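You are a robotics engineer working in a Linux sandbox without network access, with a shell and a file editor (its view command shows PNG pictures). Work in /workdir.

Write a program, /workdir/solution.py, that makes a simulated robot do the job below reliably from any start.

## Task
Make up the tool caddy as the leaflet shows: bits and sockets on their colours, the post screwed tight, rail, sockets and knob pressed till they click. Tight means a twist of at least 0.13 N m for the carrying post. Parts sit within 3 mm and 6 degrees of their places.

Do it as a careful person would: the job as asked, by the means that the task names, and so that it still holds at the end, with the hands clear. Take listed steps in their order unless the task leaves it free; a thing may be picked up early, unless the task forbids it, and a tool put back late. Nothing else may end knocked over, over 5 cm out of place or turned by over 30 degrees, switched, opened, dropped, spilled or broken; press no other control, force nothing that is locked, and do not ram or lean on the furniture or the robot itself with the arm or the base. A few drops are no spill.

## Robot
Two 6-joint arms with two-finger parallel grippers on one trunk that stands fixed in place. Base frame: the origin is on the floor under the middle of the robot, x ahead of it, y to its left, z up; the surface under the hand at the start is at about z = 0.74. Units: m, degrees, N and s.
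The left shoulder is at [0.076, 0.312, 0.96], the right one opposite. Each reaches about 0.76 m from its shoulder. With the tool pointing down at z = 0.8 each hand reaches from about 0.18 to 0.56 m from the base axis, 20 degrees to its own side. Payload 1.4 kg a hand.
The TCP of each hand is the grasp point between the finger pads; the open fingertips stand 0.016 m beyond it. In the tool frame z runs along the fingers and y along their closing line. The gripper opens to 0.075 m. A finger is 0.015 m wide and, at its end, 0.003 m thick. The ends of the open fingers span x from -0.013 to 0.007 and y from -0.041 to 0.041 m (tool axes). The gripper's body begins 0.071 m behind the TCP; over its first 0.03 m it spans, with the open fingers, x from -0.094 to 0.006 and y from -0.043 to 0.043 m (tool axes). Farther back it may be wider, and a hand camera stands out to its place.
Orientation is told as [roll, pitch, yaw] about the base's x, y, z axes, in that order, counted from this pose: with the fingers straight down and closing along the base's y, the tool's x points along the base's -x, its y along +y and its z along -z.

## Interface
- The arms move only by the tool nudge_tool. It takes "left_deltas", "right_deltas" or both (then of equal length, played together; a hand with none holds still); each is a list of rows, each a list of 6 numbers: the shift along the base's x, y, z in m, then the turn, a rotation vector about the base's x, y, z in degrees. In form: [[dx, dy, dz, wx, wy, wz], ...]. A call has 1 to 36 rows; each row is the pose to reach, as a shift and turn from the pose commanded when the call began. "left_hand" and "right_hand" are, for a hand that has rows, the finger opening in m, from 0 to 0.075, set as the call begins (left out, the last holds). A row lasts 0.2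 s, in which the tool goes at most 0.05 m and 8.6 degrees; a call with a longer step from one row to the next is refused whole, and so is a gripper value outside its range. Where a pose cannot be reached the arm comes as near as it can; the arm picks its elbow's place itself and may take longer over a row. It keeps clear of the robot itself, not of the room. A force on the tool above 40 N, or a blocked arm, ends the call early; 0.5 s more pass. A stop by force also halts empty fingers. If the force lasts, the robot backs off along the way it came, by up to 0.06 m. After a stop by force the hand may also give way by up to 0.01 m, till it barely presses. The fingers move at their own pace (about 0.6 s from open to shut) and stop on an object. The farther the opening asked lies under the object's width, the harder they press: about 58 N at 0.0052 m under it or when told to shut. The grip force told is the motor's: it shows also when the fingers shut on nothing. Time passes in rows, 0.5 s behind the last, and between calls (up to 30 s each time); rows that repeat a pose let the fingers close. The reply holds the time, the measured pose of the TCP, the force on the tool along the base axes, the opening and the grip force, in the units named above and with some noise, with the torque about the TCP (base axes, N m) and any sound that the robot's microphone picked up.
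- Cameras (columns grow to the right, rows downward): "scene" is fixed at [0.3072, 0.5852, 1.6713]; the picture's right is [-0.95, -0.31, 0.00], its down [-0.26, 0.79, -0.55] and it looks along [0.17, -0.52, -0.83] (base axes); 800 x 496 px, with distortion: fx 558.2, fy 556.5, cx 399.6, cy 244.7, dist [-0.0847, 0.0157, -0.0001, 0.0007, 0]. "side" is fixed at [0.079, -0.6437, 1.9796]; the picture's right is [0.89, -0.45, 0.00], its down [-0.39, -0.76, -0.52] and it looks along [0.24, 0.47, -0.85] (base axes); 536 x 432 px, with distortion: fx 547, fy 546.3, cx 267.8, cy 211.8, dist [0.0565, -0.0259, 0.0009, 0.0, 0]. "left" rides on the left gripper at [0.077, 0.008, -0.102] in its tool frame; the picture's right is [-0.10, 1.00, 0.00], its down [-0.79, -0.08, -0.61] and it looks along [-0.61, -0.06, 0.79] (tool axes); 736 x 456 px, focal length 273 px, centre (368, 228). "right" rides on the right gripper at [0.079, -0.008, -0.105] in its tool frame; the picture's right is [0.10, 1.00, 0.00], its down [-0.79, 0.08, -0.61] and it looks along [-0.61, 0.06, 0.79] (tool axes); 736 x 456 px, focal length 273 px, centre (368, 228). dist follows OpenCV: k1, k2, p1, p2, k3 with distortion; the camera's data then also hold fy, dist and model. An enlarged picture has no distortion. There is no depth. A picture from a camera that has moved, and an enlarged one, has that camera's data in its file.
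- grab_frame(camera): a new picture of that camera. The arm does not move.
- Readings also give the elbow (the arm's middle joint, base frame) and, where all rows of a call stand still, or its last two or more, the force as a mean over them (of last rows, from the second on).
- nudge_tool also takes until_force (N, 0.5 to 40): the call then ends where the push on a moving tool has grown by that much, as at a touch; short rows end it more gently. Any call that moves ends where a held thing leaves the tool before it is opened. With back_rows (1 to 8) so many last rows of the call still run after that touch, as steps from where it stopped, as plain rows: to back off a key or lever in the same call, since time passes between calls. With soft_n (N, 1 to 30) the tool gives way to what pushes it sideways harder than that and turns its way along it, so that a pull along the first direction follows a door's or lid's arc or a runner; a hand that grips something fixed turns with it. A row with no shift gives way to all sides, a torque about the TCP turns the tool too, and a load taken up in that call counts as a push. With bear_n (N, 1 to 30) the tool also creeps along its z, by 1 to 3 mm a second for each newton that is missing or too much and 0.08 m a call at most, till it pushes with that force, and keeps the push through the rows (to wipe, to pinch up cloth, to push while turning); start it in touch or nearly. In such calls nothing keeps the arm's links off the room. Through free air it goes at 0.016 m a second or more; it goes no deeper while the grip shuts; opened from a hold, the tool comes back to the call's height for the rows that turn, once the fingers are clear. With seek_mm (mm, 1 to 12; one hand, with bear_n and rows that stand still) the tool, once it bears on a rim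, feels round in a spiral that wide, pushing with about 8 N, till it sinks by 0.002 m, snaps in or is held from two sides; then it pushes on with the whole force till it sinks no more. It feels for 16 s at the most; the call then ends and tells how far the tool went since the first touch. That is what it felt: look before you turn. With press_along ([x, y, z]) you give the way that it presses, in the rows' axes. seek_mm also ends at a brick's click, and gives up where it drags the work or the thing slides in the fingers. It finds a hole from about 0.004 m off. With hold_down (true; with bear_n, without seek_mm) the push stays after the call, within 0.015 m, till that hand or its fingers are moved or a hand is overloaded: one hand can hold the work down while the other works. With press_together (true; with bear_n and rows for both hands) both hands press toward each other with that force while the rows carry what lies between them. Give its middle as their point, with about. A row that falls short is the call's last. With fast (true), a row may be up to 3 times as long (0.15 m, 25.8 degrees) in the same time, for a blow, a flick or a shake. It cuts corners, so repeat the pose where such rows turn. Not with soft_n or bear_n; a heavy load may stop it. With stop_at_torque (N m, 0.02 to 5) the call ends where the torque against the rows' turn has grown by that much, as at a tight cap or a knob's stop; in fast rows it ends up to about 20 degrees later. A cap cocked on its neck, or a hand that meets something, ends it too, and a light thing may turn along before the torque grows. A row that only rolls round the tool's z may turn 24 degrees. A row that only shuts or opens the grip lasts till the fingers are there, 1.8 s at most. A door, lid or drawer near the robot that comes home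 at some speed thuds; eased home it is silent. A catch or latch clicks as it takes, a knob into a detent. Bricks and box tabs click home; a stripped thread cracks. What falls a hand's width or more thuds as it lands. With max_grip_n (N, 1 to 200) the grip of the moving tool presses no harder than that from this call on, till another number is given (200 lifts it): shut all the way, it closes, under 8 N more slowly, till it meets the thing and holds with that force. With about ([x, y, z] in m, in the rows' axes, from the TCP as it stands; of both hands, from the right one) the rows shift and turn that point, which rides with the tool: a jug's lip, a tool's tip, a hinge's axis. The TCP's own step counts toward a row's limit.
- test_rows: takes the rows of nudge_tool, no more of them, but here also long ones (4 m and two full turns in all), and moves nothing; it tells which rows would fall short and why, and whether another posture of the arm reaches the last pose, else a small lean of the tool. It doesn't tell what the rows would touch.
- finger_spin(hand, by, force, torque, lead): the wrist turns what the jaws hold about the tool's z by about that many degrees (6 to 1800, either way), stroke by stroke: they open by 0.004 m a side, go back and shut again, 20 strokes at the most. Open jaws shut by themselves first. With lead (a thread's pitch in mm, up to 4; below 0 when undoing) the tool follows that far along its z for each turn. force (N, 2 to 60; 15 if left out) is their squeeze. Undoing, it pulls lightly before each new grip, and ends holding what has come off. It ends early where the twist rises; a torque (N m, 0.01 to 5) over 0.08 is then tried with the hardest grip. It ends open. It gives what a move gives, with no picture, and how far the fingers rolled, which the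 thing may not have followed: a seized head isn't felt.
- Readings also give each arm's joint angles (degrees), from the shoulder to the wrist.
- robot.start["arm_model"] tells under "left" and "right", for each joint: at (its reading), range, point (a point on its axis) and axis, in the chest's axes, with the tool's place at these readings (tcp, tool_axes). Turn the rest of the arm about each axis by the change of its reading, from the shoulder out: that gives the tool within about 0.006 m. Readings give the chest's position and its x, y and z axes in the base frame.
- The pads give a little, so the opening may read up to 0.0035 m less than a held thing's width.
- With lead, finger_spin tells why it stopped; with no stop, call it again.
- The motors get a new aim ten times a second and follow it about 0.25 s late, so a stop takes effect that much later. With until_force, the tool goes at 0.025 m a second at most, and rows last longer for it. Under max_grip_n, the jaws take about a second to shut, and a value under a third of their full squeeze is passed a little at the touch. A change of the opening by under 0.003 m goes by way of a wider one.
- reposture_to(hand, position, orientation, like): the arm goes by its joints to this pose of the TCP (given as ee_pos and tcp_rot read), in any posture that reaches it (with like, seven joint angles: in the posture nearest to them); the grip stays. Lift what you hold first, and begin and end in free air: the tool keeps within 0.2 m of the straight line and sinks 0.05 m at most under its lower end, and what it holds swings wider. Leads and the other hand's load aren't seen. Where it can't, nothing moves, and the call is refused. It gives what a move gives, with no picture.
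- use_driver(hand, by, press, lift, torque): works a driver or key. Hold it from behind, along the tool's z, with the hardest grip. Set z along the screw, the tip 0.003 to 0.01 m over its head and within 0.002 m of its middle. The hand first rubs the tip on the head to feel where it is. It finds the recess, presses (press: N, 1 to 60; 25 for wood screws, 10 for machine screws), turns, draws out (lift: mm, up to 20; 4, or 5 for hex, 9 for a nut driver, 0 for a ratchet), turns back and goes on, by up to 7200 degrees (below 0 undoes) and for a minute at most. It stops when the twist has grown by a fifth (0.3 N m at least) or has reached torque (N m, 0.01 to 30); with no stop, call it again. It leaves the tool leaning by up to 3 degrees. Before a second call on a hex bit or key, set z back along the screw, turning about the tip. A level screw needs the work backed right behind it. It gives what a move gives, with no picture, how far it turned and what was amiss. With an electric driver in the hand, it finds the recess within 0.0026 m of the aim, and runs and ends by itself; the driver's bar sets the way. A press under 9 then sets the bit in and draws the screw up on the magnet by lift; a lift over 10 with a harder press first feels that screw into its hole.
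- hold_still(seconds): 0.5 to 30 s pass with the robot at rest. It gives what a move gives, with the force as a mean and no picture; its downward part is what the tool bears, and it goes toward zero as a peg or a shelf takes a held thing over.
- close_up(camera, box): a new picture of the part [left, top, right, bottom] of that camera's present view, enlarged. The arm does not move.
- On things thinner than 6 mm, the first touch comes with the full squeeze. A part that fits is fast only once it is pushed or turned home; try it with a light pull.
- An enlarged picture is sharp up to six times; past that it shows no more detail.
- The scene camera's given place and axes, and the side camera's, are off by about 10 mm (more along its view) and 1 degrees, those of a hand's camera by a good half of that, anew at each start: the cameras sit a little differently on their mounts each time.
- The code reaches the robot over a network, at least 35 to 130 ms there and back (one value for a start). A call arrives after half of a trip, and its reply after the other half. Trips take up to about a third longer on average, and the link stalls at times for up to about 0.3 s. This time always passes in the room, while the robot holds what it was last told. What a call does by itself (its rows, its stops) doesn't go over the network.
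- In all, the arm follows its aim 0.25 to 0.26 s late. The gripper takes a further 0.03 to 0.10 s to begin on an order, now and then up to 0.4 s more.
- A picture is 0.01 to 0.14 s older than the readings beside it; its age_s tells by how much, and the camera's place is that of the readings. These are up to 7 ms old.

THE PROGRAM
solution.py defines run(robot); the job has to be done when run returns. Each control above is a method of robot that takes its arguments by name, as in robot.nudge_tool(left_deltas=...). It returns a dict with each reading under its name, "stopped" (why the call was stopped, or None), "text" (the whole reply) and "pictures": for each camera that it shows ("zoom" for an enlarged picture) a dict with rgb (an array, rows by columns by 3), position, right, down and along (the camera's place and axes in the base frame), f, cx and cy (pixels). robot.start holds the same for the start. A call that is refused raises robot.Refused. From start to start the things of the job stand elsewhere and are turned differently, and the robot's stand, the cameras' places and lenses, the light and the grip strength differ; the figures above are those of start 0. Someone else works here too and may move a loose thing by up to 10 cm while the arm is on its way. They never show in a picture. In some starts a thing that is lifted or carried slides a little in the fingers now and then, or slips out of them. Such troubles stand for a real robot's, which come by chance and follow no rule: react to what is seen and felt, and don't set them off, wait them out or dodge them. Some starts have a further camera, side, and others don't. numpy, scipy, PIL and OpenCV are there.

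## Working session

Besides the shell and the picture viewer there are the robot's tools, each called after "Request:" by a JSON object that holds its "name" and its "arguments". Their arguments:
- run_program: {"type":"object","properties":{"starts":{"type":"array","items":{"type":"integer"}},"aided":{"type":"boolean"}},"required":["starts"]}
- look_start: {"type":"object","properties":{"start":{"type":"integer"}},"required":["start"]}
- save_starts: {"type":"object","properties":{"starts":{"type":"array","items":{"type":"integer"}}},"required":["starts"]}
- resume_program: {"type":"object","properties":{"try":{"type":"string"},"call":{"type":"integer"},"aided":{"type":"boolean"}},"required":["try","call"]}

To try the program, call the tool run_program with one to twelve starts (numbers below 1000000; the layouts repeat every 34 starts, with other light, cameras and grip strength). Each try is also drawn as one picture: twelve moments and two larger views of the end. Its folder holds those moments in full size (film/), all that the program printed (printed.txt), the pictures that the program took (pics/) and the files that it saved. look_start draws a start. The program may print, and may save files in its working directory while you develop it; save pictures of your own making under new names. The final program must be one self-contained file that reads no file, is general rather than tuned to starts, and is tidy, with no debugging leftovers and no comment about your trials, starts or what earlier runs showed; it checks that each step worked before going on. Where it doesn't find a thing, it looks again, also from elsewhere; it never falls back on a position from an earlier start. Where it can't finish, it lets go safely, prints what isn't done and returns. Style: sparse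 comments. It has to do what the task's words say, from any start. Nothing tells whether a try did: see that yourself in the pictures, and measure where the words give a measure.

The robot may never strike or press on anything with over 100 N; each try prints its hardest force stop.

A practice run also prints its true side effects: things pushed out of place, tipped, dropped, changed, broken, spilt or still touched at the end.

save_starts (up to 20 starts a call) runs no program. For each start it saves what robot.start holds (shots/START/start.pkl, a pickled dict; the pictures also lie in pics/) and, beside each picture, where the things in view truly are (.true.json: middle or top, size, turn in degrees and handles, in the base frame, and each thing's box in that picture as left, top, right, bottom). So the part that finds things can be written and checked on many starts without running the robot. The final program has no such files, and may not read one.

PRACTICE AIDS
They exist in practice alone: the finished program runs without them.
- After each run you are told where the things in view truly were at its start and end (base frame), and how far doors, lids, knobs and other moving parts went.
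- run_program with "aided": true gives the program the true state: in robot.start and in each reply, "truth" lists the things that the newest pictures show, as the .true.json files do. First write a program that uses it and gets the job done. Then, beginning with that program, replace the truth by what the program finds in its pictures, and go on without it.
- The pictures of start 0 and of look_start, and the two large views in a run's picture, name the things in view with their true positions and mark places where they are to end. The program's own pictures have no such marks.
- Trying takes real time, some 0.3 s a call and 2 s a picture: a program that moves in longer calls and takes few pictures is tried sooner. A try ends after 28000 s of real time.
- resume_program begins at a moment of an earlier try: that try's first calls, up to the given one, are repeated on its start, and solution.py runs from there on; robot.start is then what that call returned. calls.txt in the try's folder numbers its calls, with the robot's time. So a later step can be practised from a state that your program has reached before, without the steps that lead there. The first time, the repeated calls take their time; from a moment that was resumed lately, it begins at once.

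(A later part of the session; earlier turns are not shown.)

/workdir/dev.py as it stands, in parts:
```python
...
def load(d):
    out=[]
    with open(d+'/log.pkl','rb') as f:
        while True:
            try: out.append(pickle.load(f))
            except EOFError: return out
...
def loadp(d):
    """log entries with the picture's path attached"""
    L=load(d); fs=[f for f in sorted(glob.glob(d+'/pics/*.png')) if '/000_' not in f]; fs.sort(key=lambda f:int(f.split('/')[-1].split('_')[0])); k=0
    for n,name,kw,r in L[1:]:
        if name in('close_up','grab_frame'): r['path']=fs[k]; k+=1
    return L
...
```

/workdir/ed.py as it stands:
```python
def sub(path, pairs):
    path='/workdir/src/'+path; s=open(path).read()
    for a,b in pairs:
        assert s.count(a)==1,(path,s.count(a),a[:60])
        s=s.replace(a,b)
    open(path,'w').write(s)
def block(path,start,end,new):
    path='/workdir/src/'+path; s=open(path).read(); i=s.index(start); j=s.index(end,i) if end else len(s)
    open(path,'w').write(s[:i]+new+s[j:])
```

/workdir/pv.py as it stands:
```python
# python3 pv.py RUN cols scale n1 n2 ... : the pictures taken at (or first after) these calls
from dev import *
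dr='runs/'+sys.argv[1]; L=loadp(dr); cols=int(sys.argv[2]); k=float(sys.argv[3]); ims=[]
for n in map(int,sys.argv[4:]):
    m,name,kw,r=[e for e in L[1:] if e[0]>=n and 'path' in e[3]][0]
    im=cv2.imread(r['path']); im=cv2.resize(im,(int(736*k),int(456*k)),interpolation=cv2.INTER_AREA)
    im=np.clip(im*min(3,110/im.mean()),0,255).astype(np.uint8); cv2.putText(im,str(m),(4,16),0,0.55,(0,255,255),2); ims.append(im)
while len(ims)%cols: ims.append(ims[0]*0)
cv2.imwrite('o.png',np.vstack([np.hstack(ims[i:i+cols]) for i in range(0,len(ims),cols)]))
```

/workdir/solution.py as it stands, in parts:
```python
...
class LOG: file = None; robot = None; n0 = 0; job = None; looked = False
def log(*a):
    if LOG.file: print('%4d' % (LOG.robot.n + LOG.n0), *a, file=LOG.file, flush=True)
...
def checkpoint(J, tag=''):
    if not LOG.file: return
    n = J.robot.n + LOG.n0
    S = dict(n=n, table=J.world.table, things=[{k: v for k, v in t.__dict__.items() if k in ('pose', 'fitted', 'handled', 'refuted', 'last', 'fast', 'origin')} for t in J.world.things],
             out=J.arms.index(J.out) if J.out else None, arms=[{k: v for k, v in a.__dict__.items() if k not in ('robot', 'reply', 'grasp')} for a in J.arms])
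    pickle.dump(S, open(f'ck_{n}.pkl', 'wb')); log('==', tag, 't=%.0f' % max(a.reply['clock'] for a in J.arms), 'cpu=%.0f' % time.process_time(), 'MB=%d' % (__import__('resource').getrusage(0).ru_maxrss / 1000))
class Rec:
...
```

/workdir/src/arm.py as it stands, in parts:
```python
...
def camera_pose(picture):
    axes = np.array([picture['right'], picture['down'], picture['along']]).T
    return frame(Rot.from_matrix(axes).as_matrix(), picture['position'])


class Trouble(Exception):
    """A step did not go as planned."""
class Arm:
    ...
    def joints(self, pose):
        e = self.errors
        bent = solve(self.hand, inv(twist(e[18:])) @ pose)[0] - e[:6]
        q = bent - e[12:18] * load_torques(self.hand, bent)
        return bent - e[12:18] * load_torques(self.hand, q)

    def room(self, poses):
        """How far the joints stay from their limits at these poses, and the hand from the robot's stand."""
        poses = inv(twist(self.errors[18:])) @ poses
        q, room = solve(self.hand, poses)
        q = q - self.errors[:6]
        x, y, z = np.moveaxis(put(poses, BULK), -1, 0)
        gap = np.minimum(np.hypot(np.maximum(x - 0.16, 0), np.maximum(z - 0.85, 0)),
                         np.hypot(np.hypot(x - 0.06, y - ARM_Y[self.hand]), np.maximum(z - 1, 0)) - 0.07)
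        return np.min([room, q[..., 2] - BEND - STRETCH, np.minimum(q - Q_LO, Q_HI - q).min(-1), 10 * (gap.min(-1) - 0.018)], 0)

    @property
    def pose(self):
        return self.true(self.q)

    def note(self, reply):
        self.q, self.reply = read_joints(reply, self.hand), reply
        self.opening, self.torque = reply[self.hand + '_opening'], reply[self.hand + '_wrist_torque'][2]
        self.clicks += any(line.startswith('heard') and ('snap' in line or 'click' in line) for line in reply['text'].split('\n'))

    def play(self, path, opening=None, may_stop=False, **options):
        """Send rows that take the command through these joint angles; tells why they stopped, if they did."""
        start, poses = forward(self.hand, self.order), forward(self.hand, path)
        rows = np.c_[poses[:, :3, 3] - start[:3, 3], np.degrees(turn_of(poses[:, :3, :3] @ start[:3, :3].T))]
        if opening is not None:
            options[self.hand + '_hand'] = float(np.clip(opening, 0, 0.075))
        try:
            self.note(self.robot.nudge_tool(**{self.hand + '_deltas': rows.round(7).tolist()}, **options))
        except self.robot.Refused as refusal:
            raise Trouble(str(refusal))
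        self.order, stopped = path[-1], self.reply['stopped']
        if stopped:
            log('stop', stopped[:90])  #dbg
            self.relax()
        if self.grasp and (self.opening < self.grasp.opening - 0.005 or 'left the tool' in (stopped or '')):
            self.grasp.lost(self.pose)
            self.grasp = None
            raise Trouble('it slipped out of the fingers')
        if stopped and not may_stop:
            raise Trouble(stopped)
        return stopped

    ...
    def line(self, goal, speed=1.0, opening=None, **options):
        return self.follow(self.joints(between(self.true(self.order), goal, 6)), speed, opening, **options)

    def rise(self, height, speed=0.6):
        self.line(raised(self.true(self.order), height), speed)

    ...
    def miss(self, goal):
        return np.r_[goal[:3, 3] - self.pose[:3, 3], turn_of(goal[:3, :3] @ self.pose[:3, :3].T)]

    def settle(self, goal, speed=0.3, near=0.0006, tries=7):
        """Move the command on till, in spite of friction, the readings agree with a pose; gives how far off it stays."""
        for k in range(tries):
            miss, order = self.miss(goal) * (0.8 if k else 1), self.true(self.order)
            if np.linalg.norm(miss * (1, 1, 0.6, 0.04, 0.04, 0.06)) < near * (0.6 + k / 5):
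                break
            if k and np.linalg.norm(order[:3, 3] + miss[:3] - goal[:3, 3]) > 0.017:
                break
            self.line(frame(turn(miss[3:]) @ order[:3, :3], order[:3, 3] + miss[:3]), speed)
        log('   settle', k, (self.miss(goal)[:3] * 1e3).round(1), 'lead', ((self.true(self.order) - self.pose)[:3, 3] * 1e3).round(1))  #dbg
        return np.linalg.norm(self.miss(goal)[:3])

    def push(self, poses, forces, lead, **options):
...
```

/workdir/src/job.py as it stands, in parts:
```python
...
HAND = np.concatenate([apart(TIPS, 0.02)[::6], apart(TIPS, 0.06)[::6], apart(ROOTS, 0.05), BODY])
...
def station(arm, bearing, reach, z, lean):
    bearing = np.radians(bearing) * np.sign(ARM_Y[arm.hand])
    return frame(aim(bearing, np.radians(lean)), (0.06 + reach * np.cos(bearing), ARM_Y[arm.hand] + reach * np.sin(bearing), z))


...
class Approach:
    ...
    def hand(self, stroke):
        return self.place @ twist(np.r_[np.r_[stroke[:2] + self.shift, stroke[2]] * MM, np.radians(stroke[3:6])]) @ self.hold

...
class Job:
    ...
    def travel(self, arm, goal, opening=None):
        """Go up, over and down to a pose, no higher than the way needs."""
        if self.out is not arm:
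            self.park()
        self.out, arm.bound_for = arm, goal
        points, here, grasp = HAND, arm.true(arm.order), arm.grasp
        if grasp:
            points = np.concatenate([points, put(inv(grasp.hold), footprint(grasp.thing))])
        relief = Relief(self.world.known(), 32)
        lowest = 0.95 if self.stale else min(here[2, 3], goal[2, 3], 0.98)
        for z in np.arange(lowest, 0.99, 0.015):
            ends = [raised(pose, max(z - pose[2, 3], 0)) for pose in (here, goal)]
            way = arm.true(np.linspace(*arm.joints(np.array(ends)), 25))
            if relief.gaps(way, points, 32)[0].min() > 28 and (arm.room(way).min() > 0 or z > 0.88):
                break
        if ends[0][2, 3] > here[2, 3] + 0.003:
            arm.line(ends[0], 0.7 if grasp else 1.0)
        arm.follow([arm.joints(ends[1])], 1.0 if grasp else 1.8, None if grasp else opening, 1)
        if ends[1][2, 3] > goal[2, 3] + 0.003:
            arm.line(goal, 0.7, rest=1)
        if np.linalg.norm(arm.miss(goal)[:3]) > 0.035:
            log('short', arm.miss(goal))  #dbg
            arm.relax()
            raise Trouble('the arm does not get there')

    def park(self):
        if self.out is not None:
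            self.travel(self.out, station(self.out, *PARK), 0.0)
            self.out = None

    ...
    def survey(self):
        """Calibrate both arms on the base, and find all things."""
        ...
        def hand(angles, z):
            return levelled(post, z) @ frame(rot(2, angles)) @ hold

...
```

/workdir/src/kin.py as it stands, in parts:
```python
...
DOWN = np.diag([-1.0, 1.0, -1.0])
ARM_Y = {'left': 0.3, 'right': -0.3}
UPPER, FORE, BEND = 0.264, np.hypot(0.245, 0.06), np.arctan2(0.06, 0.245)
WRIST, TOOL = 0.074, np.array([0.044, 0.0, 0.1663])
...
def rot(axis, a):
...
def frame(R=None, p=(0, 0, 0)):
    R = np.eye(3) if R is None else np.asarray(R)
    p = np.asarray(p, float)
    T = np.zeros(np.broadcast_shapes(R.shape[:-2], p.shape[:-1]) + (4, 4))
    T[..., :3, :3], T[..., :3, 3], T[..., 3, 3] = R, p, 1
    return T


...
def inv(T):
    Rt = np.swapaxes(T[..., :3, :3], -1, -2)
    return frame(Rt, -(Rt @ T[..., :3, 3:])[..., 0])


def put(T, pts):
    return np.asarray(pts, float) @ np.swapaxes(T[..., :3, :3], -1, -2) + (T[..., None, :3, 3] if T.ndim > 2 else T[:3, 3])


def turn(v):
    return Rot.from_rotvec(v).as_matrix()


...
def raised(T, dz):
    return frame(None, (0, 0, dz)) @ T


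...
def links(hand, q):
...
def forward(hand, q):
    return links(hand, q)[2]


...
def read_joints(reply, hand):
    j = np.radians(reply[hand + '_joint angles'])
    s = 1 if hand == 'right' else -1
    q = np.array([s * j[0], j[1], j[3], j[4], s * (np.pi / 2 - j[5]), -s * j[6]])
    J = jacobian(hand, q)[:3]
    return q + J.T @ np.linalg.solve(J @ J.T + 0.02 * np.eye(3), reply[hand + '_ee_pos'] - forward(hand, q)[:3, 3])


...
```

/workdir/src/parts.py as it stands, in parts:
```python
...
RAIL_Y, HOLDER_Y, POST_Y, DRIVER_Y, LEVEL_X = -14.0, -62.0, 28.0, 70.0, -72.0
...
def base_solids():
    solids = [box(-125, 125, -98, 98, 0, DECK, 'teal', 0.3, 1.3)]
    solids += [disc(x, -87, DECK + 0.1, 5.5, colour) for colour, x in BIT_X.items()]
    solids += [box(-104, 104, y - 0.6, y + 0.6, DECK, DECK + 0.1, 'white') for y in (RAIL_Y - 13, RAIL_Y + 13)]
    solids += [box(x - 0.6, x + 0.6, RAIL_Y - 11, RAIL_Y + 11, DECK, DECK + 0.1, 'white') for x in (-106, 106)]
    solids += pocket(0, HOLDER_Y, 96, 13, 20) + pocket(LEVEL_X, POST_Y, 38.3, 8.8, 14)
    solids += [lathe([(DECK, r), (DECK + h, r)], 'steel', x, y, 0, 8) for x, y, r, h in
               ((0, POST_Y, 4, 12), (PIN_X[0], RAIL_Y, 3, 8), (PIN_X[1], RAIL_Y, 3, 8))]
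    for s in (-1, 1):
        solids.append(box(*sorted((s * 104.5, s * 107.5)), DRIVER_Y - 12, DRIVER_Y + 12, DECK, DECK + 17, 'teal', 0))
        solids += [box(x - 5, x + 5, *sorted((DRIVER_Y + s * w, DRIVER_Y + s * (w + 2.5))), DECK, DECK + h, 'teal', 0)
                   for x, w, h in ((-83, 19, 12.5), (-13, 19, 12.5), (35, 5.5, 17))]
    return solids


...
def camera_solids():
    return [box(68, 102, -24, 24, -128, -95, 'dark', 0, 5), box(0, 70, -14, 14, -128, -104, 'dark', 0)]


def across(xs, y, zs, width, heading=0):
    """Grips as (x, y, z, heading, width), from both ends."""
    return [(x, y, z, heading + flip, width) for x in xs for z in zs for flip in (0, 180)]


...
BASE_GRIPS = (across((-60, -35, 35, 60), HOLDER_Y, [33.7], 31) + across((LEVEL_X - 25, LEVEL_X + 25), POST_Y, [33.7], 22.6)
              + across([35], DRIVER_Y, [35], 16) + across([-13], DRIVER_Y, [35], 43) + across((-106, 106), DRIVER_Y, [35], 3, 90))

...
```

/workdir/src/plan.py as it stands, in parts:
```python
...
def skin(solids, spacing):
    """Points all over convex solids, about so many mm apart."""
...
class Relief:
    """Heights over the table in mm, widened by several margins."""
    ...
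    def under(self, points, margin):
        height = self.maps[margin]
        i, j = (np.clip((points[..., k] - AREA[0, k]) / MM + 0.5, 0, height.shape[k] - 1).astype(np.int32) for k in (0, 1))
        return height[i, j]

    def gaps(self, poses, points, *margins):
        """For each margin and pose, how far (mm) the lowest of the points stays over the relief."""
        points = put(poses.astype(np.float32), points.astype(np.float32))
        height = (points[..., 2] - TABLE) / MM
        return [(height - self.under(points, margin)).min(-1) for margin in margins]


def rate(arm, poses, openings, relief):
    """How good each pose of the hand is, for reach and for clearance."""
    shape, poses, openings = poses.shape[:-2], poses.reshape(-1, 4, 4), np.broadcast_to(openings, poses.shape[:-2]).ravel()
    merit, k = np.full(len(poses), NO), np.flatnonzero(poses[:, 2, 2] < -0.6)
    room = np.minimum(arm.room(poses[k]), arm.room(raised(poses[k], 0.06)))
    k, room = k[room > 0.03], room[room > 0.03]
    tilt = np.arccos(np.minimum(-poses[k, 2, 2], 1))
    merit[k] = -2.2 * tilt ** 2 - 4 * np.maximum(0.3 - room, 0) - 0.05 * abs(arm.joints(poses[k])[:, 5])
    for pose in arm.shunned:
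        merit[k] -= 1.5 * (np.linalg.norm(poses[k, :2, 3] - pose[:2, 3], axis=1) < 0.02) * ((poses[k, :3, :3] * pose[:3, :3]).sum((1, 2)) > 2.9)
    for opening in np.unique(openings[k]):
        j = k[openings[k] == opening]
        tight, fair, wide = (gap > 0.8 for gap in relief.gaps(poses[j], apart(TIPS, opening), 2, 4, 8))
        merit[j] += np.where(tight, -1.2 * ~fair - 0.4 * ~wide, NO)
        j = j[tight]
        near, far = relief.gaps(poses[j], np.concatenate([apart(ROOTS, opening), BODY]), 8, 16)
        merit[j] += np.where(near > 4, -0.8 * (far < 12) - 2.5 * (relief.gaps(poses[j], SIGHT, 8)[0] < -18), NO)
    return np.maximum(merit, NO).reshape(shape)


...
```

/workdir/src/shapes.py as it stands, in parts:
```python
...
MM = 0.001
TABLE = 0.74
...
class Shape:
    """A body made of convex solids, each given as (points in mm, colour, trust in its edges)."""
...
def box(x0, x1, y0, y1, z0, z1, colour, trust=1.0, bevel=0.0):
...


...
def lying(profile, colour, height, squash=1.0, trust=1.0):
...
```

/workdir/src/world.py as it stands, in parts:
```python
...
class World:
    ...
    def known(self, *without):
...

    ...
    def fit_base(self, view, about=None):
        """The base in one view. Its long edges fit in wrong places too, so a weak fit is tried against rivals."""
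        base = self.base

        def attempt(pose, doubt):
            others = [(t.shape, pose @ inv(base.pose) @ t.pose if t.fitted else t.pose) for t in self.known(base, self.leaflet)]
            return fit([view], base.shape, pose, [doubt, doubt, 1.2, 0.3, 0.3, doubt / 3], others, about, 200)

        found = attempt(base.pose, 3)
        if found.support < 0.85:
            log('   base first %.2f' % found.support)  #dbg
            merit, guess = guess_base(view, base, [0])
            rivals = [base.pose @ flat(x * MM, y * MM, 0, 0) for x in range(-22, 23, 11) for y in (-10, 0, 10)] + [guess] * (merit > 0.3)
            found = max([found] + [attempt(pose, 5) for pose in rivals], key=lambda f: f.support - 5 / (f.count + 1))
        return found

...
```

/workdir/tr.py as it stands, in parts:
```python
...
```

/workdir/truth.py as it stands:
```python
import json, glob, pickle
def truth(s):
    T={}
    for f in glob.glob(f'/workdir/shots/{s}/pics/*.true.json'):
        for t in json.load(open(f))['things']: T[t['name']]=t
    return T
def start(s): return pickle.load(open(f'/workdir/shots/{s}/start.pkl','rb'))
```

```bash
cd /workdir && python3 - <<'E'
from dev import *
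import glob,collections,re
for dr in sorted(glob.glob('runs/028_*')):
    L=loadp(dr)
    for n,name,kw,r in L[1:]:
        if name!='nudge_tool': continue
        for l in r['text'].split('\n'):
            if 'out of reach' in l or 'leant' in l:
                h='left' if 'left_deltas' in kw else 'right'
                print(dr[-3:],n,l[:170],r[h+'_joint angles'],r[h+'_ee_pos'],r[h+'_tcp_rot'],r['stopped'])
print([k for k in r])
E
sed -n 1,30p src/kin.py; grep -n "def solve" -A32 src/kin.py
```

```text
102 379 left hand out of reach, approached as far as the arm can: row 8 (row 8: joint 4 at its end (1 is at the shoulder); short by 0.011 m and 1.0 degrees) [62.7, 48.0, 0.0, 53.2, 87.4, 90.6, -28.1] [0.2607, -0.0396, 0.9166] [-3.6, 7.9, -91.1] None
105 363 the right forearm leant on something, up to 6 N [26.4, 42.5, 0.0, 103.8, 47.2, 100.9, -31.9] [0.347, -0.2179, 0.7667] [-1.9, 17.1, 59.4] None
105 364 the right forearm leant on something, up to 10 N [26.5, 42.5, 0.0, 103.9, 46.6, 100.8, -31.9] [0.3479, -0.2171, 0.7651] [-2.1, 16.8, 59.3] None
105 365 the right forearm leant on something, up to 13 N [26.6, 42.5, 0.0, 104.1, 46.3, 100.9, -31.5] [0.3481, -0.2165, 0.7643] [-2.5, 16.6, 58.9] None
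105 366 the right forearm leant on something, up to 14 N [26.7, 42.6, 0.0, 104.0, 46.4, 100.9, -31.4] [0.3479, -0.216, 0.7642] [-2.4, 16.7, 58.9] None
105 367 the right forearm leant on something, up to 14 N [26.6, 42.6, 0.0, 104.0, 46.4, 100.9, -31.4] [0.3478, -0.2162, 0.7644] [-2.4, 16.7, 58.9] None
105 368 the right forearm leant on something, up to 13 N [26.6, 26.4, 0.0, 87.6, 81.7, 100.9, -31.5] [0.3409, -0.2199, 0.9378] [-0.9, 19.0, 59.5] None
108 80 left hand out of reach, approached as far as the arm can: row 1 (row 1: joint 4 at its end (1 is at the shoulder); short by 0.013 m and 1.0 degrees) [40.1, 56.4, 0.0, 49.1, 87.9, 83.9, 21.0] [0.3421, 0.0187, 0.8768] [-0.7, 14.7, -18.4] None
['stopped', 'text', 'clock', 'left_ee_pos', 'left_tcp_rot', 'left_wrist_force', 'left_wrist_torque', 'left_opening', 'left_grasp_force', 'left_joint angles', 'left_elbow', 'right_ee_pos', 'right_tcp_rot', 'right_wrist_force', 'right_wrist_torque', 'right_opening', 'right_grasp_force', 'right_joint angles', 'right_elbow', "right joints allow a turn about the tool's z of", 'chest position', 'chest axes', 'stops so far', 'truth', 'pictures']
import numpy as np
from scipy.spatial.transform import Rotation as Rot

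DOWN = np.diag([-1.0, 1.0, -1.0])
ARM_Y = {'left': 0.3, 'right': -0.3}
UPPER, FORE, BEND = 0.264, np.hypot(0.245, 0.06), np.arctan2(0.06, 0.245)
WRIST, TOOL = 0.074, np.array([0.044, 0.0, 0.1663])
STRETCH = 0.25
Q_LO = np.radians([-140, -88, 2, -88, -88, -118])
Q_HI = np.radians([140, 118, 175, 88, 88, 118])


def rot(axis, a):
    a = np.asarray(a, float)
    R = np.zeros(a.shape + (3, 3))
    i, j = (axis + 1) % 3, (axis + 2) % 3
    R[..., axis, axis] = 1
    R[..., i, i] = R[..., j, j] = np.cos(a)
    R[..., j, i] = np.sin(a)
    R[..., i, j] = -np.sin(a)
    return R


def frame(R=None, p=(0, 0, 0)):
    R = np.eye(3) if R is None else np.asarray(R)
    p = np.asarray(p, float)
    T = np.zeros(np.broadcast_shapes(R.shape[:-2], p.shape[:-1]) + (4, 4))
    T[..., :3, :3], T[..., :3, 3], T[..., 3, 3] = R, p, 1
    return T

97:def solve(hand, T):
98-    """Joint angles for tool poses, and how far (rad) each stays from the nearest limit."""
99-    R = T[..., :3, :3]
100-    w = T[..., :3, 3] - R @ TOOL - np.array([0.06, ARM_Y[hand], 0.96])
101-    a1 = np.arctan2(w[..., 1], w[..., 0])
102-    M = rot(2, -a1) @ R @ DOWN
103-    pitch = np.arctan2(M[..., 0, 2], M[..., 2, 2])
104-    a5 = -np.arcsin(np.clip(M[..., 1, 2], -1, 1))
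105-    a6 = np.arctan2(M[..., 1, 0], M[..., 1, 1])
106-    r = np.hypot(w[..., 0], w[..., 1]) - 0.02 + WRIST * np.sin(pitch)
107-    z = w[..., 2] + WRIST * np.cos(pitch)
108-    c = (r * r + z * z - UPPER ** 2 - FORE ** 2) / (2 * UPPER * FORE)
109-    e = np.arccos(np.clip(c, -1, np.cos(STRETCH)))
110-    a2 = np.arctan2(r, z) - np.arctan2(FORE * np.sin(e), UPPER + FORE * np.cos(e))
111-    a3 = e + BEND
112-    q = np.stack([a1, a2, a3, pitch + np.pi - a2 - a3, a5, a6], -1)
113-    room = np.minimum(q - Q_LO, Q_HI - q).min(-1)
114-    return np.clip(q, Q_LO, Q_HI), np.minimum(room, np.where(e > STRETCH + 1e-6, e - STRETCH, 3 * (np.cos(STRETCH) - c)))
115-
116-
117-def jacobian(hand, q):
118-    T, moved = forward(hand, q), forward(hand, q + 1e-6 * np.eye(6))
119-    return np.c_[moved[:, :3, 3] - T[:3, 3], turn_of(moved[:, :3, :3] @ T[:3, :3].T)].T / 1e-6
120-
121-
122-def read_pose(reply, hand):
123-    return frame(Rot.from_euler('xyz', reply[hand + '_tcp_rot'], degrees=True).as_matrix() @ DOWN, reply[hand + '_ee_pos'])
124-
125-
126-def read_joints(reply, hand):
127-    j = np.radians(reply[hand + '_joint angles'])
128-    s = 1 if hand == 'right' else -1
129-    q = np.array([s * j[0], j[1], j[3], j[4], s * (np.pi / 2 - j[5]), -s * j[6]])
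```

```bash
cd /workdir && python3 tr.py 028_start105 357 369 | cut -c1-150; awk '$1>=356 && $1<=372' runs/028_start105/dbg.txt; ls runs/028_start105/film; python3 pv.py 028_start105 2 0.8 355 360 371 374
```

```text
357 r 4 [-0.4 -0.6 81. ] {} t598.0 [519.6 -33.9 931.4] [ -0.8 -23.7   3.4] F [5.3, 3.7, 0.5] op 26.3 
358 r 8 [-172.  -181.9    0.8] {'fast': True, 'right_hand': 0.035199999999999995} t600.1 [ 347.3 -213.7  929.5] [-2.1 17.4 59.1] F [-1.5, 0.1, -0.5] o
359 r 7 [  -0.2    0.4 -120.5] {} t602.1 [ 347.7 -213.3  812.6] [-2.3 17.1 59. ] F [-0.2, -0.5, 0.6] op 35.2 
360 close_up {'camera': 'right', 'box': [268, 133, 479, 264]}
361 r 3 [ -1.7  -3.8 -27.1] {} t603.5 [ 345.7 -216.5  785.7] [-2.  17.2 59.5] F [0.5, 0.1, 0.6] op 35.2 
362 r 3 [  0.2  -0.5 -13.2] {} t604.7 [ 346.4 -216.3  772.5] [-1.9 17.2 59.7] F [0.6, -0.1, 1.7] op 35.2 
363 r 3 [ -0.5  -0.8 -12.1] {} t605.9 [ 347.  -217.9  766.7] [-1.9 17.1 59.4] F [-0.9, -0.6, 1.9] op 35.2  the right forearm leant on something, up to
364 r 2 [-0.9  0.7 -5. ] {} t606.8 [ 347.9 -217.1  765.1] [-2.1 16.8 59.3] F [-2.0, -0.5, 3.1] op 35.2  the right forearm leant on something, up to 10
365 r 2 [-1.6 -0.  -3.8] {} t607.8 [ 348.1 -216.5  764.3] [-2.5 16.6 58.9] F [-1.6, -1.3, 2.1] op 35.2  the right forearm leant on something, up to 13
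366 r 2 [-1.7 -0.5 -3.2] {} t608.8 [ 347.9 -216.   764.2] [-2.4 16.7 58.9] F [-1.8, -1.2, 3.4] op 35.2  the right forearm leant on something, up to 14
367 r 1 [0. 0. 0.] {'right_hand': 0.0} t609.8 [ 347.8 -216.2  764.4] [-2.4 16.7 58.9] F [-2.8, -1.7, 4.2] op 18.4  the right forearm leant on somethin
368 r 8 [  0.4  -0.6 195.8] {} t612.1 [ 340.9 -219.9  937.8] [-0.9 19.  59.5] F [-0.3, 0.1, -1.7] op 18.2  the right forearm leant on something, up to
369 r 12 [145.8 195.7  -5.1] {} t615.1 [486.7 -25.6 936.2] [ -6.7  15.9 121.4] F [-1.7, -1.8, -0.7] op 18.2 
 356    base 0.95 193 [-0.2 -0.3  1.  -0.3 -0.3 -0.1]
 356    seated orange socket 0.76 [ 0.6  0.2  1.9  0.  -0.3 -0. ]
 356 == orange socket t=595 cpu=84 MB=260
 356 take yellow socket right -2.5 final tilt 16 [ 0.337 -0.216  0.738]
 360    sight 0.63 [-0.9 -2.3  0.3 -0.   0.   0. ]
 361    settle 1 [ 0.2 -0.6 -0.1] lead [-0.5 -2.1 -2.3]
 362    settle 1 [-0.5 -0.8 -0.1] lead [-1.  -2.8 -2.4]
 366    settle 4 [-2.  -1.1 -3.8] lead [ -7.2  -3.7 -18.1]
 367    grip 18.4 of 19.2 [-0.5 -1.2 -4.3  0.4 -0.5  0.4]
 371    held first 0.64
 371    held 0.90 172 [ 2.6 -0.4 -8.2 -0.  -6.1 -0. ]
 371 TROUBLE yellow socket it has slid in the fingers
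00_0s.png
01_21s.png
02_49s.png
03_78s.png
04_130s.png
05_161s.png
06_203s.png
07_255s.png
08_318s.png
09_428s.png
10_527s.png
11_645s.png
```

View /workdir/runs/028_start105/film.png

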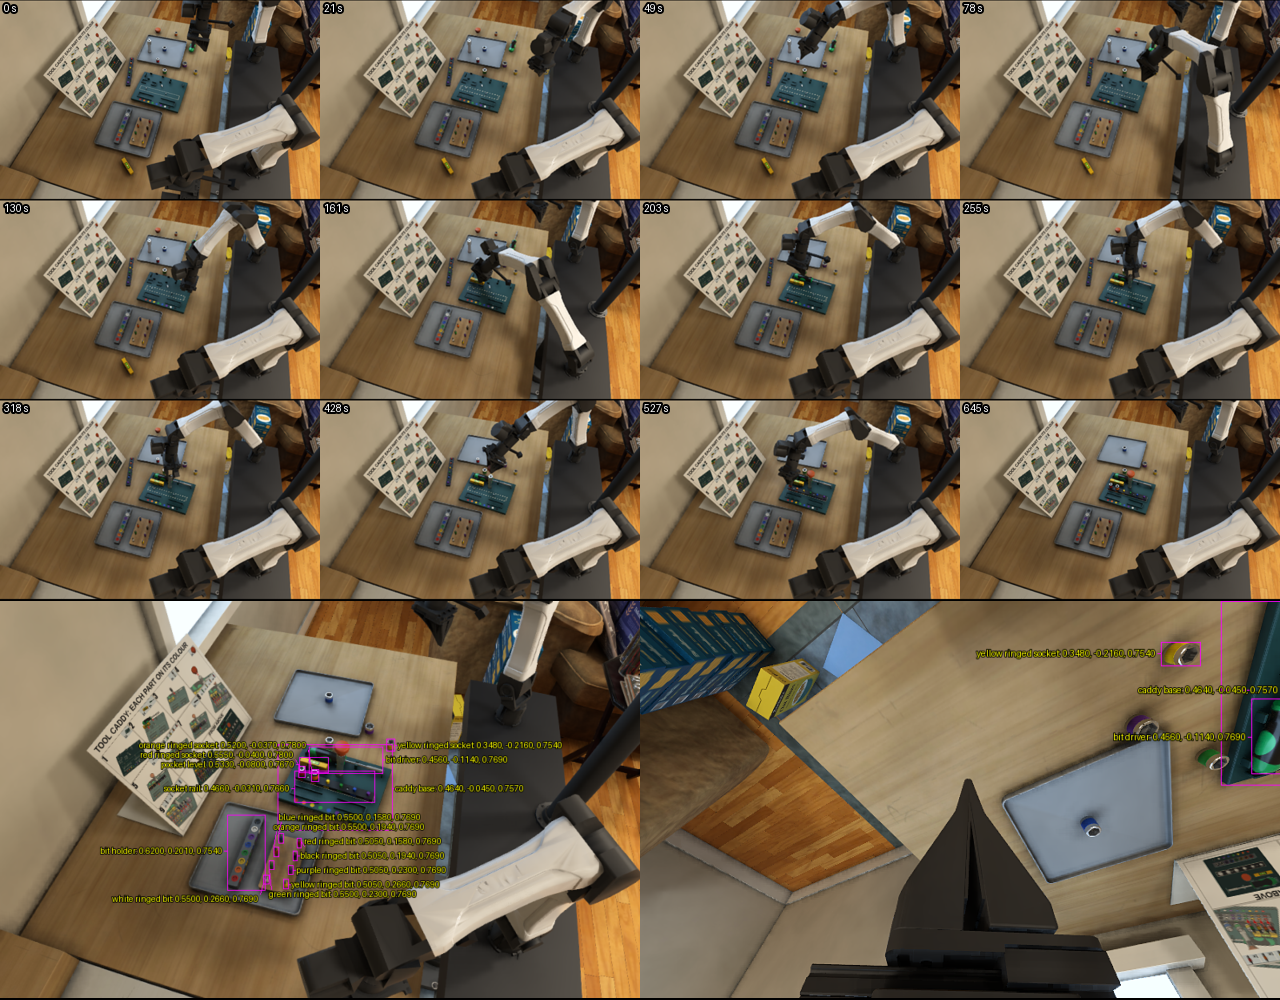

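```bash
cd /workdir && sed -n 72,96p src/kin.py; cat > t15.py <<'E'
from dev import *
from kin import *
from arm import camera_pose
import truth
ims=[]
for s in (0,1,2,3,4,5):
    S=pickle.load(open(f'shots/{s}/start.pkl','rb'))
    for cam in ('scene',):
        P=S['pictures'][cam]; C=camera_pose(P); im=cv2.resize(P['rgb'][...,::-1].copy(),None,fx=3,fy=3,interpolation=cv2.INTER_CUBIC)
        im=np.clip(im.astype(float)*1.6,0,255).astype(np.uint8)
        K=np.array([[P['f'],0,P['cx']],[0,P.get('fy',P['f']),P['cy']],[0,0,1]]); D=np.array(P.get('dist',[0]*5),float)
        def pr(X): return cv2.projectPoints(put(inv(C),X).reshape(-1,1,3),np.zeros(3),np.zeros(3),K,D)[0][:,0]*3
        for h in ('left','right'):
            q=read_joints(S,h); (sh_,el,kn,wr),ax,tool=links(h,q); A=ax[3]
            o=im.copy()
            for x in (-0.04,0,0.04,0.08):
                a=np.linspace(0,6.283,30); X=wr+x*A[:,0]+0.032*(np.cos(a)[:,None]*A[:,1]+np.sin(a)[:,None]*A[:,2])
                cv2.polylines(o,[pr(X).astype(np.int32)],True,(0,255,255) if x!=0.08 else (0,0,255),1)
            u=pr(wr[None])[0].astype(int)
            if 150<u[0]<o.shape[1]-150 and 150<u[1]<o.shape[0]-150:
                o=cv2.copyMakeBorder(o,200,200,200,200,0); ims.append(o[u[1]:u[1]+400,u[0]:u[0]+400])
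ims=ims[:6]
while len(ims)%3: ims.append(ims[0]*0)
cv2.imwrite('o.png',np.vstack([np.hstack(ims[i:i+3]) for i in range(0,len(ims),3)]))
E
python3 t15.py
```

```text
def between(a, b, n):
    t = np.arange(1, n + 1)[:, None] / n
    return frame(turn(t * turn_of(b[:3, :3] @ a[:3, :3].T)) @ a[:3, :3], a[:3, 3] + t * (b[:3, 3] - a[:3, 3]))


def links(hand, q):
    q = np.asarray(q, float)
    R1 = rot(2, q[..., 0])
    R2 = R1 @ rot(1, q[..., 1])
    R3 = R2 @ rot(1, q[..., 2] - np.pi / 2)
    R4 = R3 @ rot(1, q[..., 3] - np.pi / 2)
    R5 = R4 @ rot(0, q[..., 4])
    R6 = R5 @ rot(2, q[..., 5]) @ DOWN
    shoulder = np.array([0.06, ARM_Y[hand], 0.96]) + 0.02 * R1[..., 0]
    elbow = shoulder + UPPER * R2[..., 2]
    knuckle = elbow + R3 @ np.array([0.245, 0, 0.06])
    wrist = knuckle - WRIST * R4[..., 2]
    return (shoulder, elbow, knuckle, wrist), (R1, R2, R3, R4, R5), frame(R6, wrist + R6 @ TOOL)


def forward(hand, q):
    return links(hand, q)[2]
```

View /workdir/o.png

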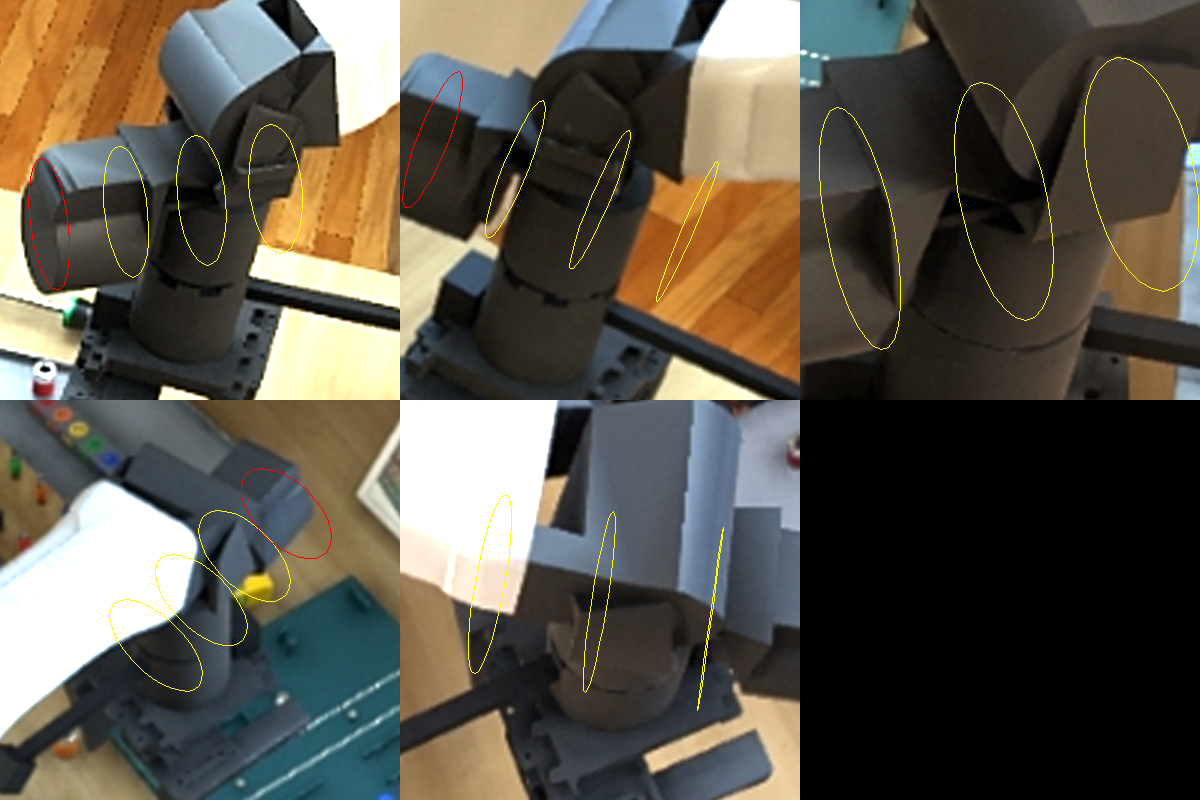

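```bash
cd /workdir && cat > t15.py <<'E'
from dev import *
from kin import *
from arm import camera_pose
import itertools
ims=[]
for s in range(34):
    S=pickle.load(open(f'shots/{s}/start.pkl','rb'))
    for cam in ('scene','side'):
        if cam not in S['pictures']: continue
        P=S['pictures'][cam]; C=camera_pose(P)
        K=np.array([[P['f'],0,P['cx']],[0,P.get('fy',P['f']),P['cy']],[0,0,1]]); D=np.array(P.get('dist',[0]*5),float)
        def pr(X): return cv2.projectPoints(put(inv(C),X).reshape(-1,1,3),np.zeros(3),np.zeros(3),K,D)[0][:,0]
        for h in ('left','right'):
            q=read_joints(S,h); tool=forward(h,q); c=put(tool,np.array([0.085,0,-0.111])); d=put(inv(C),c)[2]; u=pr(c[None])[0]
            w=0.07*P['f']/d
            if d<0.2 or not(w<u[0]<P['rgb'].shape[1]-w and w<u[1]<P['rgb'].shape[0]-w): continue
            k=150/w; o=cv2.warpAffine(P['rgb'][...,::-1].copy(),np.array([[k,0,150-k*u[0]],[0,k,150-k*u[1]]]),(300,300),flags=cv2.INTER_CUBIC)
            o=(255*(o/255.)**0.6).astype(np.uint8)
            X=np.array(list(itertools.product((68,102),(-24,24),(-128,-95))))*1e-3; U=(pr(put(tool,X))-u)*k+150
            for i,j in itertools.combinations(range(8),2):
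                if (X[i]!=X[j]).sum()==1: cv2.line(o,tuple(U[i].astype(int)),tuple(U[j].astype(int)),(0,255,255),1)
            dirn=tool[:3,:3].T@(c-C[:3,3]); dirn/=np.linalg.norm(dirn)
            cv2.putText(o,'%d %s %s'%(s,h[0],dirn.round(1)),(2,14),0,0.45,(0,255,0),1); ims.append((-abs(dirn[1])*P['f']/d,o))
ims=[o for _,o in sorted(ims,key=lambda a:a[0])[:12]]
cv2.imwrite('o.png',np.vstack([np.hstack(ims[i:i+4]) for i in range(0,12,4)]))
E
python3 t15.py
```

```text
(no output)
```

View /workdir/o.png

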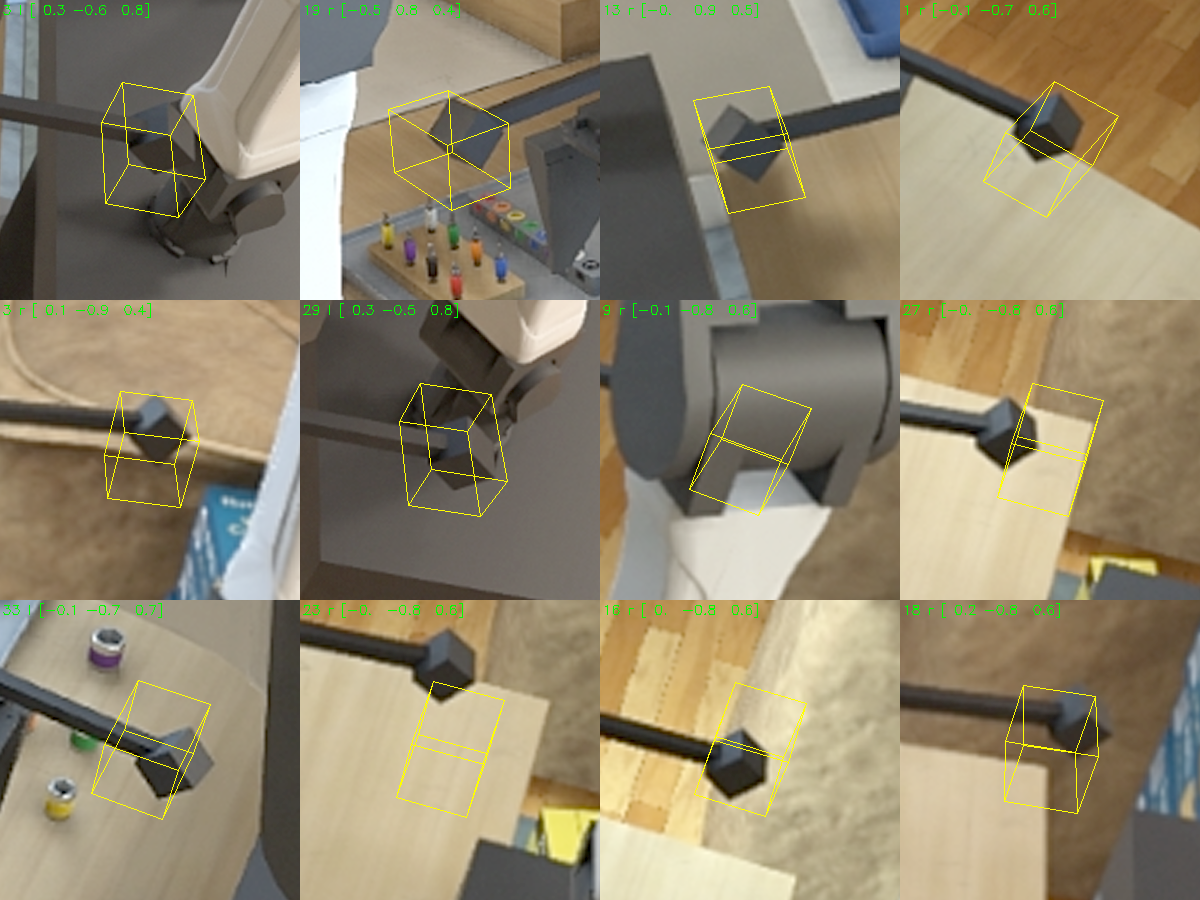

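```bash
cd /workdir && python3 - <<'E'
from dev import *
from kin import *
from arm import camera_pose
M=[]
for s in range(34):
    S=pickle.load(open(f'shots/{s}/start.pkl','rb'))
    for h in ('left','right'):
        m=inv(forward(h,read_joints(S,h)))@camera_pose(S['pictures'][h]); M.append(np.r_[m[:3,3]*1e3*(1,1 if h=='left' else -1,1),np.degrees(np.arctan2(-m[0,2],m[2,2]))])
print(np.percentile(M,[0,25,50,75,100],axis=0).round(1))
E
sed -n 1,60p src/shapes.py; grep -n "camera_solids\|PALM\|FINGERS" src/*.py | grep -v "^src/parts"
```

```text
[[  76.7    7.3 -105.6   37.5]
 [  79.1    7.7 -105.2   37.6]
 [  79.2    7.8 -103.9   37.6]
 [  79.3    7.9 -103.6   37.7]
 [  79.5    8.2 -101.    37.7]]
import numpy as np
from scipy.spatial import ConvexHull
from kin import *

MM = 0.001
TABLE = 0.74
# Each paint: a typical colour, then its range of hue, saturation and value.
PAINT = {
    'red': ((175, 35, 35), (-7, 5, 0.6, 1, 30, 255)),
    'orange': ((205, 100, 30), (18, 27, 0.7, 1, 50, 255)),
    'yellow': ((200, 175, 30), (45, 56, 0.66, 1, 50, 255)),
    'green': ((40, 140, 60), (112, 146, 0.52, 1, 25, 255)),
    'blue': ((35, 75, 190), (217, 238, 0.48, 1, 30, 255)),
    'purple': ((100, 50, 160), (255, 304, 0.4, 1, 25, 255)),
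    'white': ((205, 208, 205), (-180, 360, 0, 0.24, 115, 255)),
    'black': ((30, 32, 35), (-180, 360, 0, 0.45, 0, 52)),
    'teal': ((42, 82, 90), (165, 203, 0.3, 0.7, 15, 150)),
    'grey': ((85, 90, 98), (-180, 360, 0, 0.24, 28, 125)),
    'amber': ((190, 140, 20), (37.5, 47, 0.8, 1, 50, 255)),
    'lime': ((130, 175, 35), (62, 95, 0.4, 1, 50, 255)),
    'brick': ((175, 75, 45), (8, 17, 0.55, 0.88, 50, 255)),
    'mint': ((25, 170, 95), (128, 156, 0.55, 1, 35, 255)),
    'wood': ((160, 120, 70), (26, 52, 0.3, 0.74, 25, 230)),
    'tray': ((120, 135, 150), (-180, 360, 0, 0.27, 45, 230)),
    'dark': ((45, 45, 42), (-180, 360, 0, 0.5, 0, 70)),
    'steel': ((140, 145, 148), (-180, 360, 0, 0.42, 30, 255)),
    'mixed': ((0, 0, 0), (-180, 360, 0, 1, 0, 255)),
}
NAMES = list(PAINT)
COLOURS = NAMES[:8]
STEEL, MIXED = NAMES.index('steel'), NAMES.index('mixed')


class Shape:
    """A body made of convex solids, each given as (points in mm, colour, trust in its edges)."""

    def __init__(self, solids):
        planes, edges, starts, balls = [], [], [], []
        for i, (points, _, _) in enumerate(solids):
            points = np.asarray(points, float) * MM
            hull = ConvexHull(points)
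            _, first, face = np.unique(hull.equations.round(4) + 0.0, axis=0, return_index=True, return_inverse=True)
            face = face.ravel() + len(planes)
            starts.append(len(planes))
            planes += list(hull.equations[first])
            for a, neighbours in enumerate(hull.neighbors):
                for k, b in enumerate(neighbours):
                    if face[a] < face[b]:
                        edges.append([*points[np.delete(hull.simplices[a], k)].ravel(), face[a], face[b], i])
            middle = (points.min(0) + points.max(0)) / 2
            balls.append([*middle, np.linalg.norm(points - middle, axis=1).max()])
        edges = np.array(edges)
        self.planes, self.starts, self.balls = np.array(planes), np.array(starts + [len(planes)]), np.array(balls)
        self.ends, self.faces, self.owner = edges[:, :6].reshape(-1, 2, 3), edges[:, 6:8].astype(int), edges[:, 8].astype(int)
        self.sharp = (self.planes[self.faces[:, 0], :3] * self.planes[self.faces[:, 1], :3]).sum(1) < 0.85
        self.colour = np.array([NAMES.index(s[1]) for s in solids])
        self.trust = np.array([s[2] for s in solids], float)
        self.lo, self.hi = self.ends.min((0, 1)), self.ends.max((0, 1))
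        self.middle, self.radius = (self.lo + self.hi) / 2, np.linalg.norm(self.hi - self.lo) / 2
        self.solids = [np.asarray(s[0], float) * MM for s in solids]
src/plan.py:27:TIPS = [skin(finger.solids[:2], 3) for finger in FINGERS]
src/plan.py:28:ROOTS = [skin(finger.solids[2:], 10) for finger in FINGERS]
src/plan.py:29:BODY = np.concatenate([skin(PALM.solids, 18), skin(Shape(camera_solids()).solids, 12)])
src/vision.py:19:FINGERS, PALM = [Shape(finger_solids(side)) for side in (1, -1)], Shape(palm_solids())
src/vision.py:32:    return [(finger, tool @ frame(None, (0, side * opening / 2, 0))) for finger, side in zip(FINGERS, (1, -1))] + [(PALM, tool)]
```

```bash
cd /workdir && cat build.py && python3 - <<'E'
from ed import *
sub('world.py',[("+ [guess] * (merit > 0.3)","+ ([guess] if merit > 0.3 else [])")])
sub('kin.py',[("Q_LO = np.radians([-140, -88, 2, -88, -88, -118])\nQ_HI = np.radians([140, 118, 175, 88, 88, 118])","Q_LO = np.radians([-140, -88, 2, -86, -86, -118])\nQ_HI = np.radians([140, 118, 175, 86, 86, 118])")])
sub('arm.py',[("        if stopped:\n            log('stop', stopped[:90])  #dbg\n","        if stopped or 'out of reach' in self.reply['text']:\n            log('stop', (stopped or 'out of reach')[:90])  #dbg\n"),
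("            self.line(frame(turn(miss[3:]) @ order[:3, :3], order[:3, 3] + miss[:3]), speed)\n","            self.line(frame(turn(miss[3:]) @ order[:3, :3], order[:3, 3] + miss[:3]), speed)\n            if 'leant' in self.reply['text']:\n                raise Trouble('the arm touches something')\n"),
("    @property\n    def pose(self):","    def motor(self, poses):\n        \"\"\"The frames of the wrist's motor, which does not roll with the hand.\"\"\"\n        return poses @ frame(DOWN @ rot(2, -self.joints(poses)[..., 5]), -TOOL)\n\n    @property\n    def pose(self):")])
sub('parts.py',[("across([35], DRIVER_Y, [35], 16)","across([35], DRIVER_Y, [35], 18.4)"),("(35, 5.5, 17))","(35, 6.7, 17))"),
("    return [box(68, 102, -24, 24, -128, -95, 'dark', 0, 5), box(0, 70, -14, 14, -128, -104, 'dark', 0)]",
"""    cube = [(86.3 + 0.79 * up - 0.61 * on, y, 0.61 * up + 0.79 * on - 113.5) for up in (-12, 12) for on in (-12, 12) for y in (-21, 21)]
    return [(cube, 'dark', 0), box(0, 80, -14, 14, -124, -104, 'dark', 0)]


def motor_solids():
    return [lying([(30, 34), (88, 34)], 'dark', 0)]""")])
sub('plan.py',[("SIGHT = ","MOTOR = skin(Shape(motor_solids()).solids, 20)\nSIGHT = "),
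("        merit[j] += np.where(near > 4,","        near = np.minimum(near, relief.gaps(arm.motor(poses[j]), MOTOR, 16)[0])\n        merit[j] += np.where(near > 4,")])
sub('job.py',[("            if relief.gaps(way, points, 32)[0].min() > 28 and","            gap = np.minimum(relief.gaps(way, points, 32)[0], relief.gaps(arm.motor(way), MOTOR, 32)[0]).min()\n            if gap > 28 and")])
E
grep -n "def lying" -A6 src/shapes.py; cat > x20.py <<'E'

def run(robot):
    global STRETCH
    robot = Rec(robot); J = Job(robot); LOG.job = J
    J.survey(); checkpoint(J, 'survey')
    R = Relief(J.world.known(), 32)
    for arm in J.arms:
      try:
        best = None
        for b in range(-40, 41, 5):
            for r in (0.6, 0.63, 0.66):
                T = station(arm, b, r, TABLE + 0.03, 68)
                if R.under(put(T, HAND), 32).max() == 0 and arm.room(T) > 0.05 and arm.room(raised(T, 0.08)) > 0.02 and abs(T[1, 3]) < 0.55: best = b, r
        log('EXP', arm.hand, best)
        if best is None: continue
        def go(T):
            arm.line(T, 0.3, rest=1, may_stop=True); P = arm.pose; th = np.arccos(-P[2, 2])
            log('EXP cmd %.1f z %.1f lean %.1f r %.1f e %.2f' % ((T[2, 3] - TABLE) * 1e3, (P[2, 3] - TABLE) * 1e3, np.degrees(th), 1e3 * np.hypot(P[0, 3] - 0.06, P[1, 3] - ARM_Y[arm.hand]), arm.q[2] - BEND),
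                'cube %.1f' % ((put(P, Shape(camera_solids()).solids[0])[:, 2].min() - TABLE) * 1e3), arm.reply[arm.hand + '_wrist_force'], [l[:100] for l in arm.reply['text'].split('\n') if 'leant' in l or 'reach' in l])
        J.travel(arm, station(arm, *best, TABLE + 0.09, 68), 0.03)
        for z in range(66, 33, -3): go(station(arm, *best, TABLE + z * MM, 68))
        arm.rise(0.05); J.park()
        T = station(arm, 20, 0.69, 0.86, 58); J.travel(arm, T, 0.03)
        keepS = STRETCH; STRETCH = 0.02
        for r in (0.70, 0.706, 0.71, 0.712, 0.714, 0.716, 0.70): go(station(arm, 20, r, 0.83, 58))
        STRETCH = keepS; J.park()
      except Trouble as t: log('EXP trouble', t)
E
python3 build.py dev x20.py && python3 - <<'E'
from solution import *
q=np.array([.3,.6,1.7,.5,.2,.7]); class_=type('A',(),{})
p,ax,T=links('right',q); M=T@frame(DOWN@rot(2,-q[5]),-TOOL); print(abs(M[:3,:3]-ax[4]).max(),M[:3,3]-p[3],MOTOR.shape,MOTOR.min(0),MOTOR.max(0))
E
```

```text
# python3 build.py final | dev [MODE] [extra.py]
import re, sys
final = sys.argv[1] == 'final'
out = []
for name in ['kin'] + ['debug'] * (not final) + ['arm', 'shapes', 'parts', 'vision', 'calib', 'world', 'plan', 'job']:
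    lines = [l for l in open(f'/workdir/src/{name}.py').read().split('\n') if not re.match(r'(import|from) ', l) and not (final and l.endswith('#dbg'))]
    out.append('\n'.join(lines).strip('\n'))
head = '''"""Makes up the tool caddy: calibrates the arms on the base, finds each part with the hand cameras and fits it."""
import copy

import cv2
import numpy as np
from scipy.optimize import linear_sum_assignment
from scipy.spatial import ConvexHull
from scipy.spatial.transform import Rotation as Rot

'''
if not final:
    head = "import os; os.environ['OMP_NUM_THREADS'] = os.environ['OPENBLAS_NUM_THREADS'] = '1'\n" + head + "import pickle, time\nMODE = %r\n" % (sys.argv[2] if len(sys.argv) > 2 else '')
    if len(sys.argv) > 3: out.append(open(sys.argv[3]).read())
open('/workdir/solution.py', 'w').write(head + '\n\n\n'.join(out) + '\n')
129:def lying(profile, colour, height, squash=1.0, trust=1.0):
130-    points = lathe(profile, colour, sides=20)[0]
131-    return [(z, x, height + y * squash) for x, y, z in points], colour, trust
1.1102230246251565e-16 [0. 0. 0.] (58, 3) [ 0.03   -0.0342 -0.0342] [0.088  0.0342 0.0342]
```

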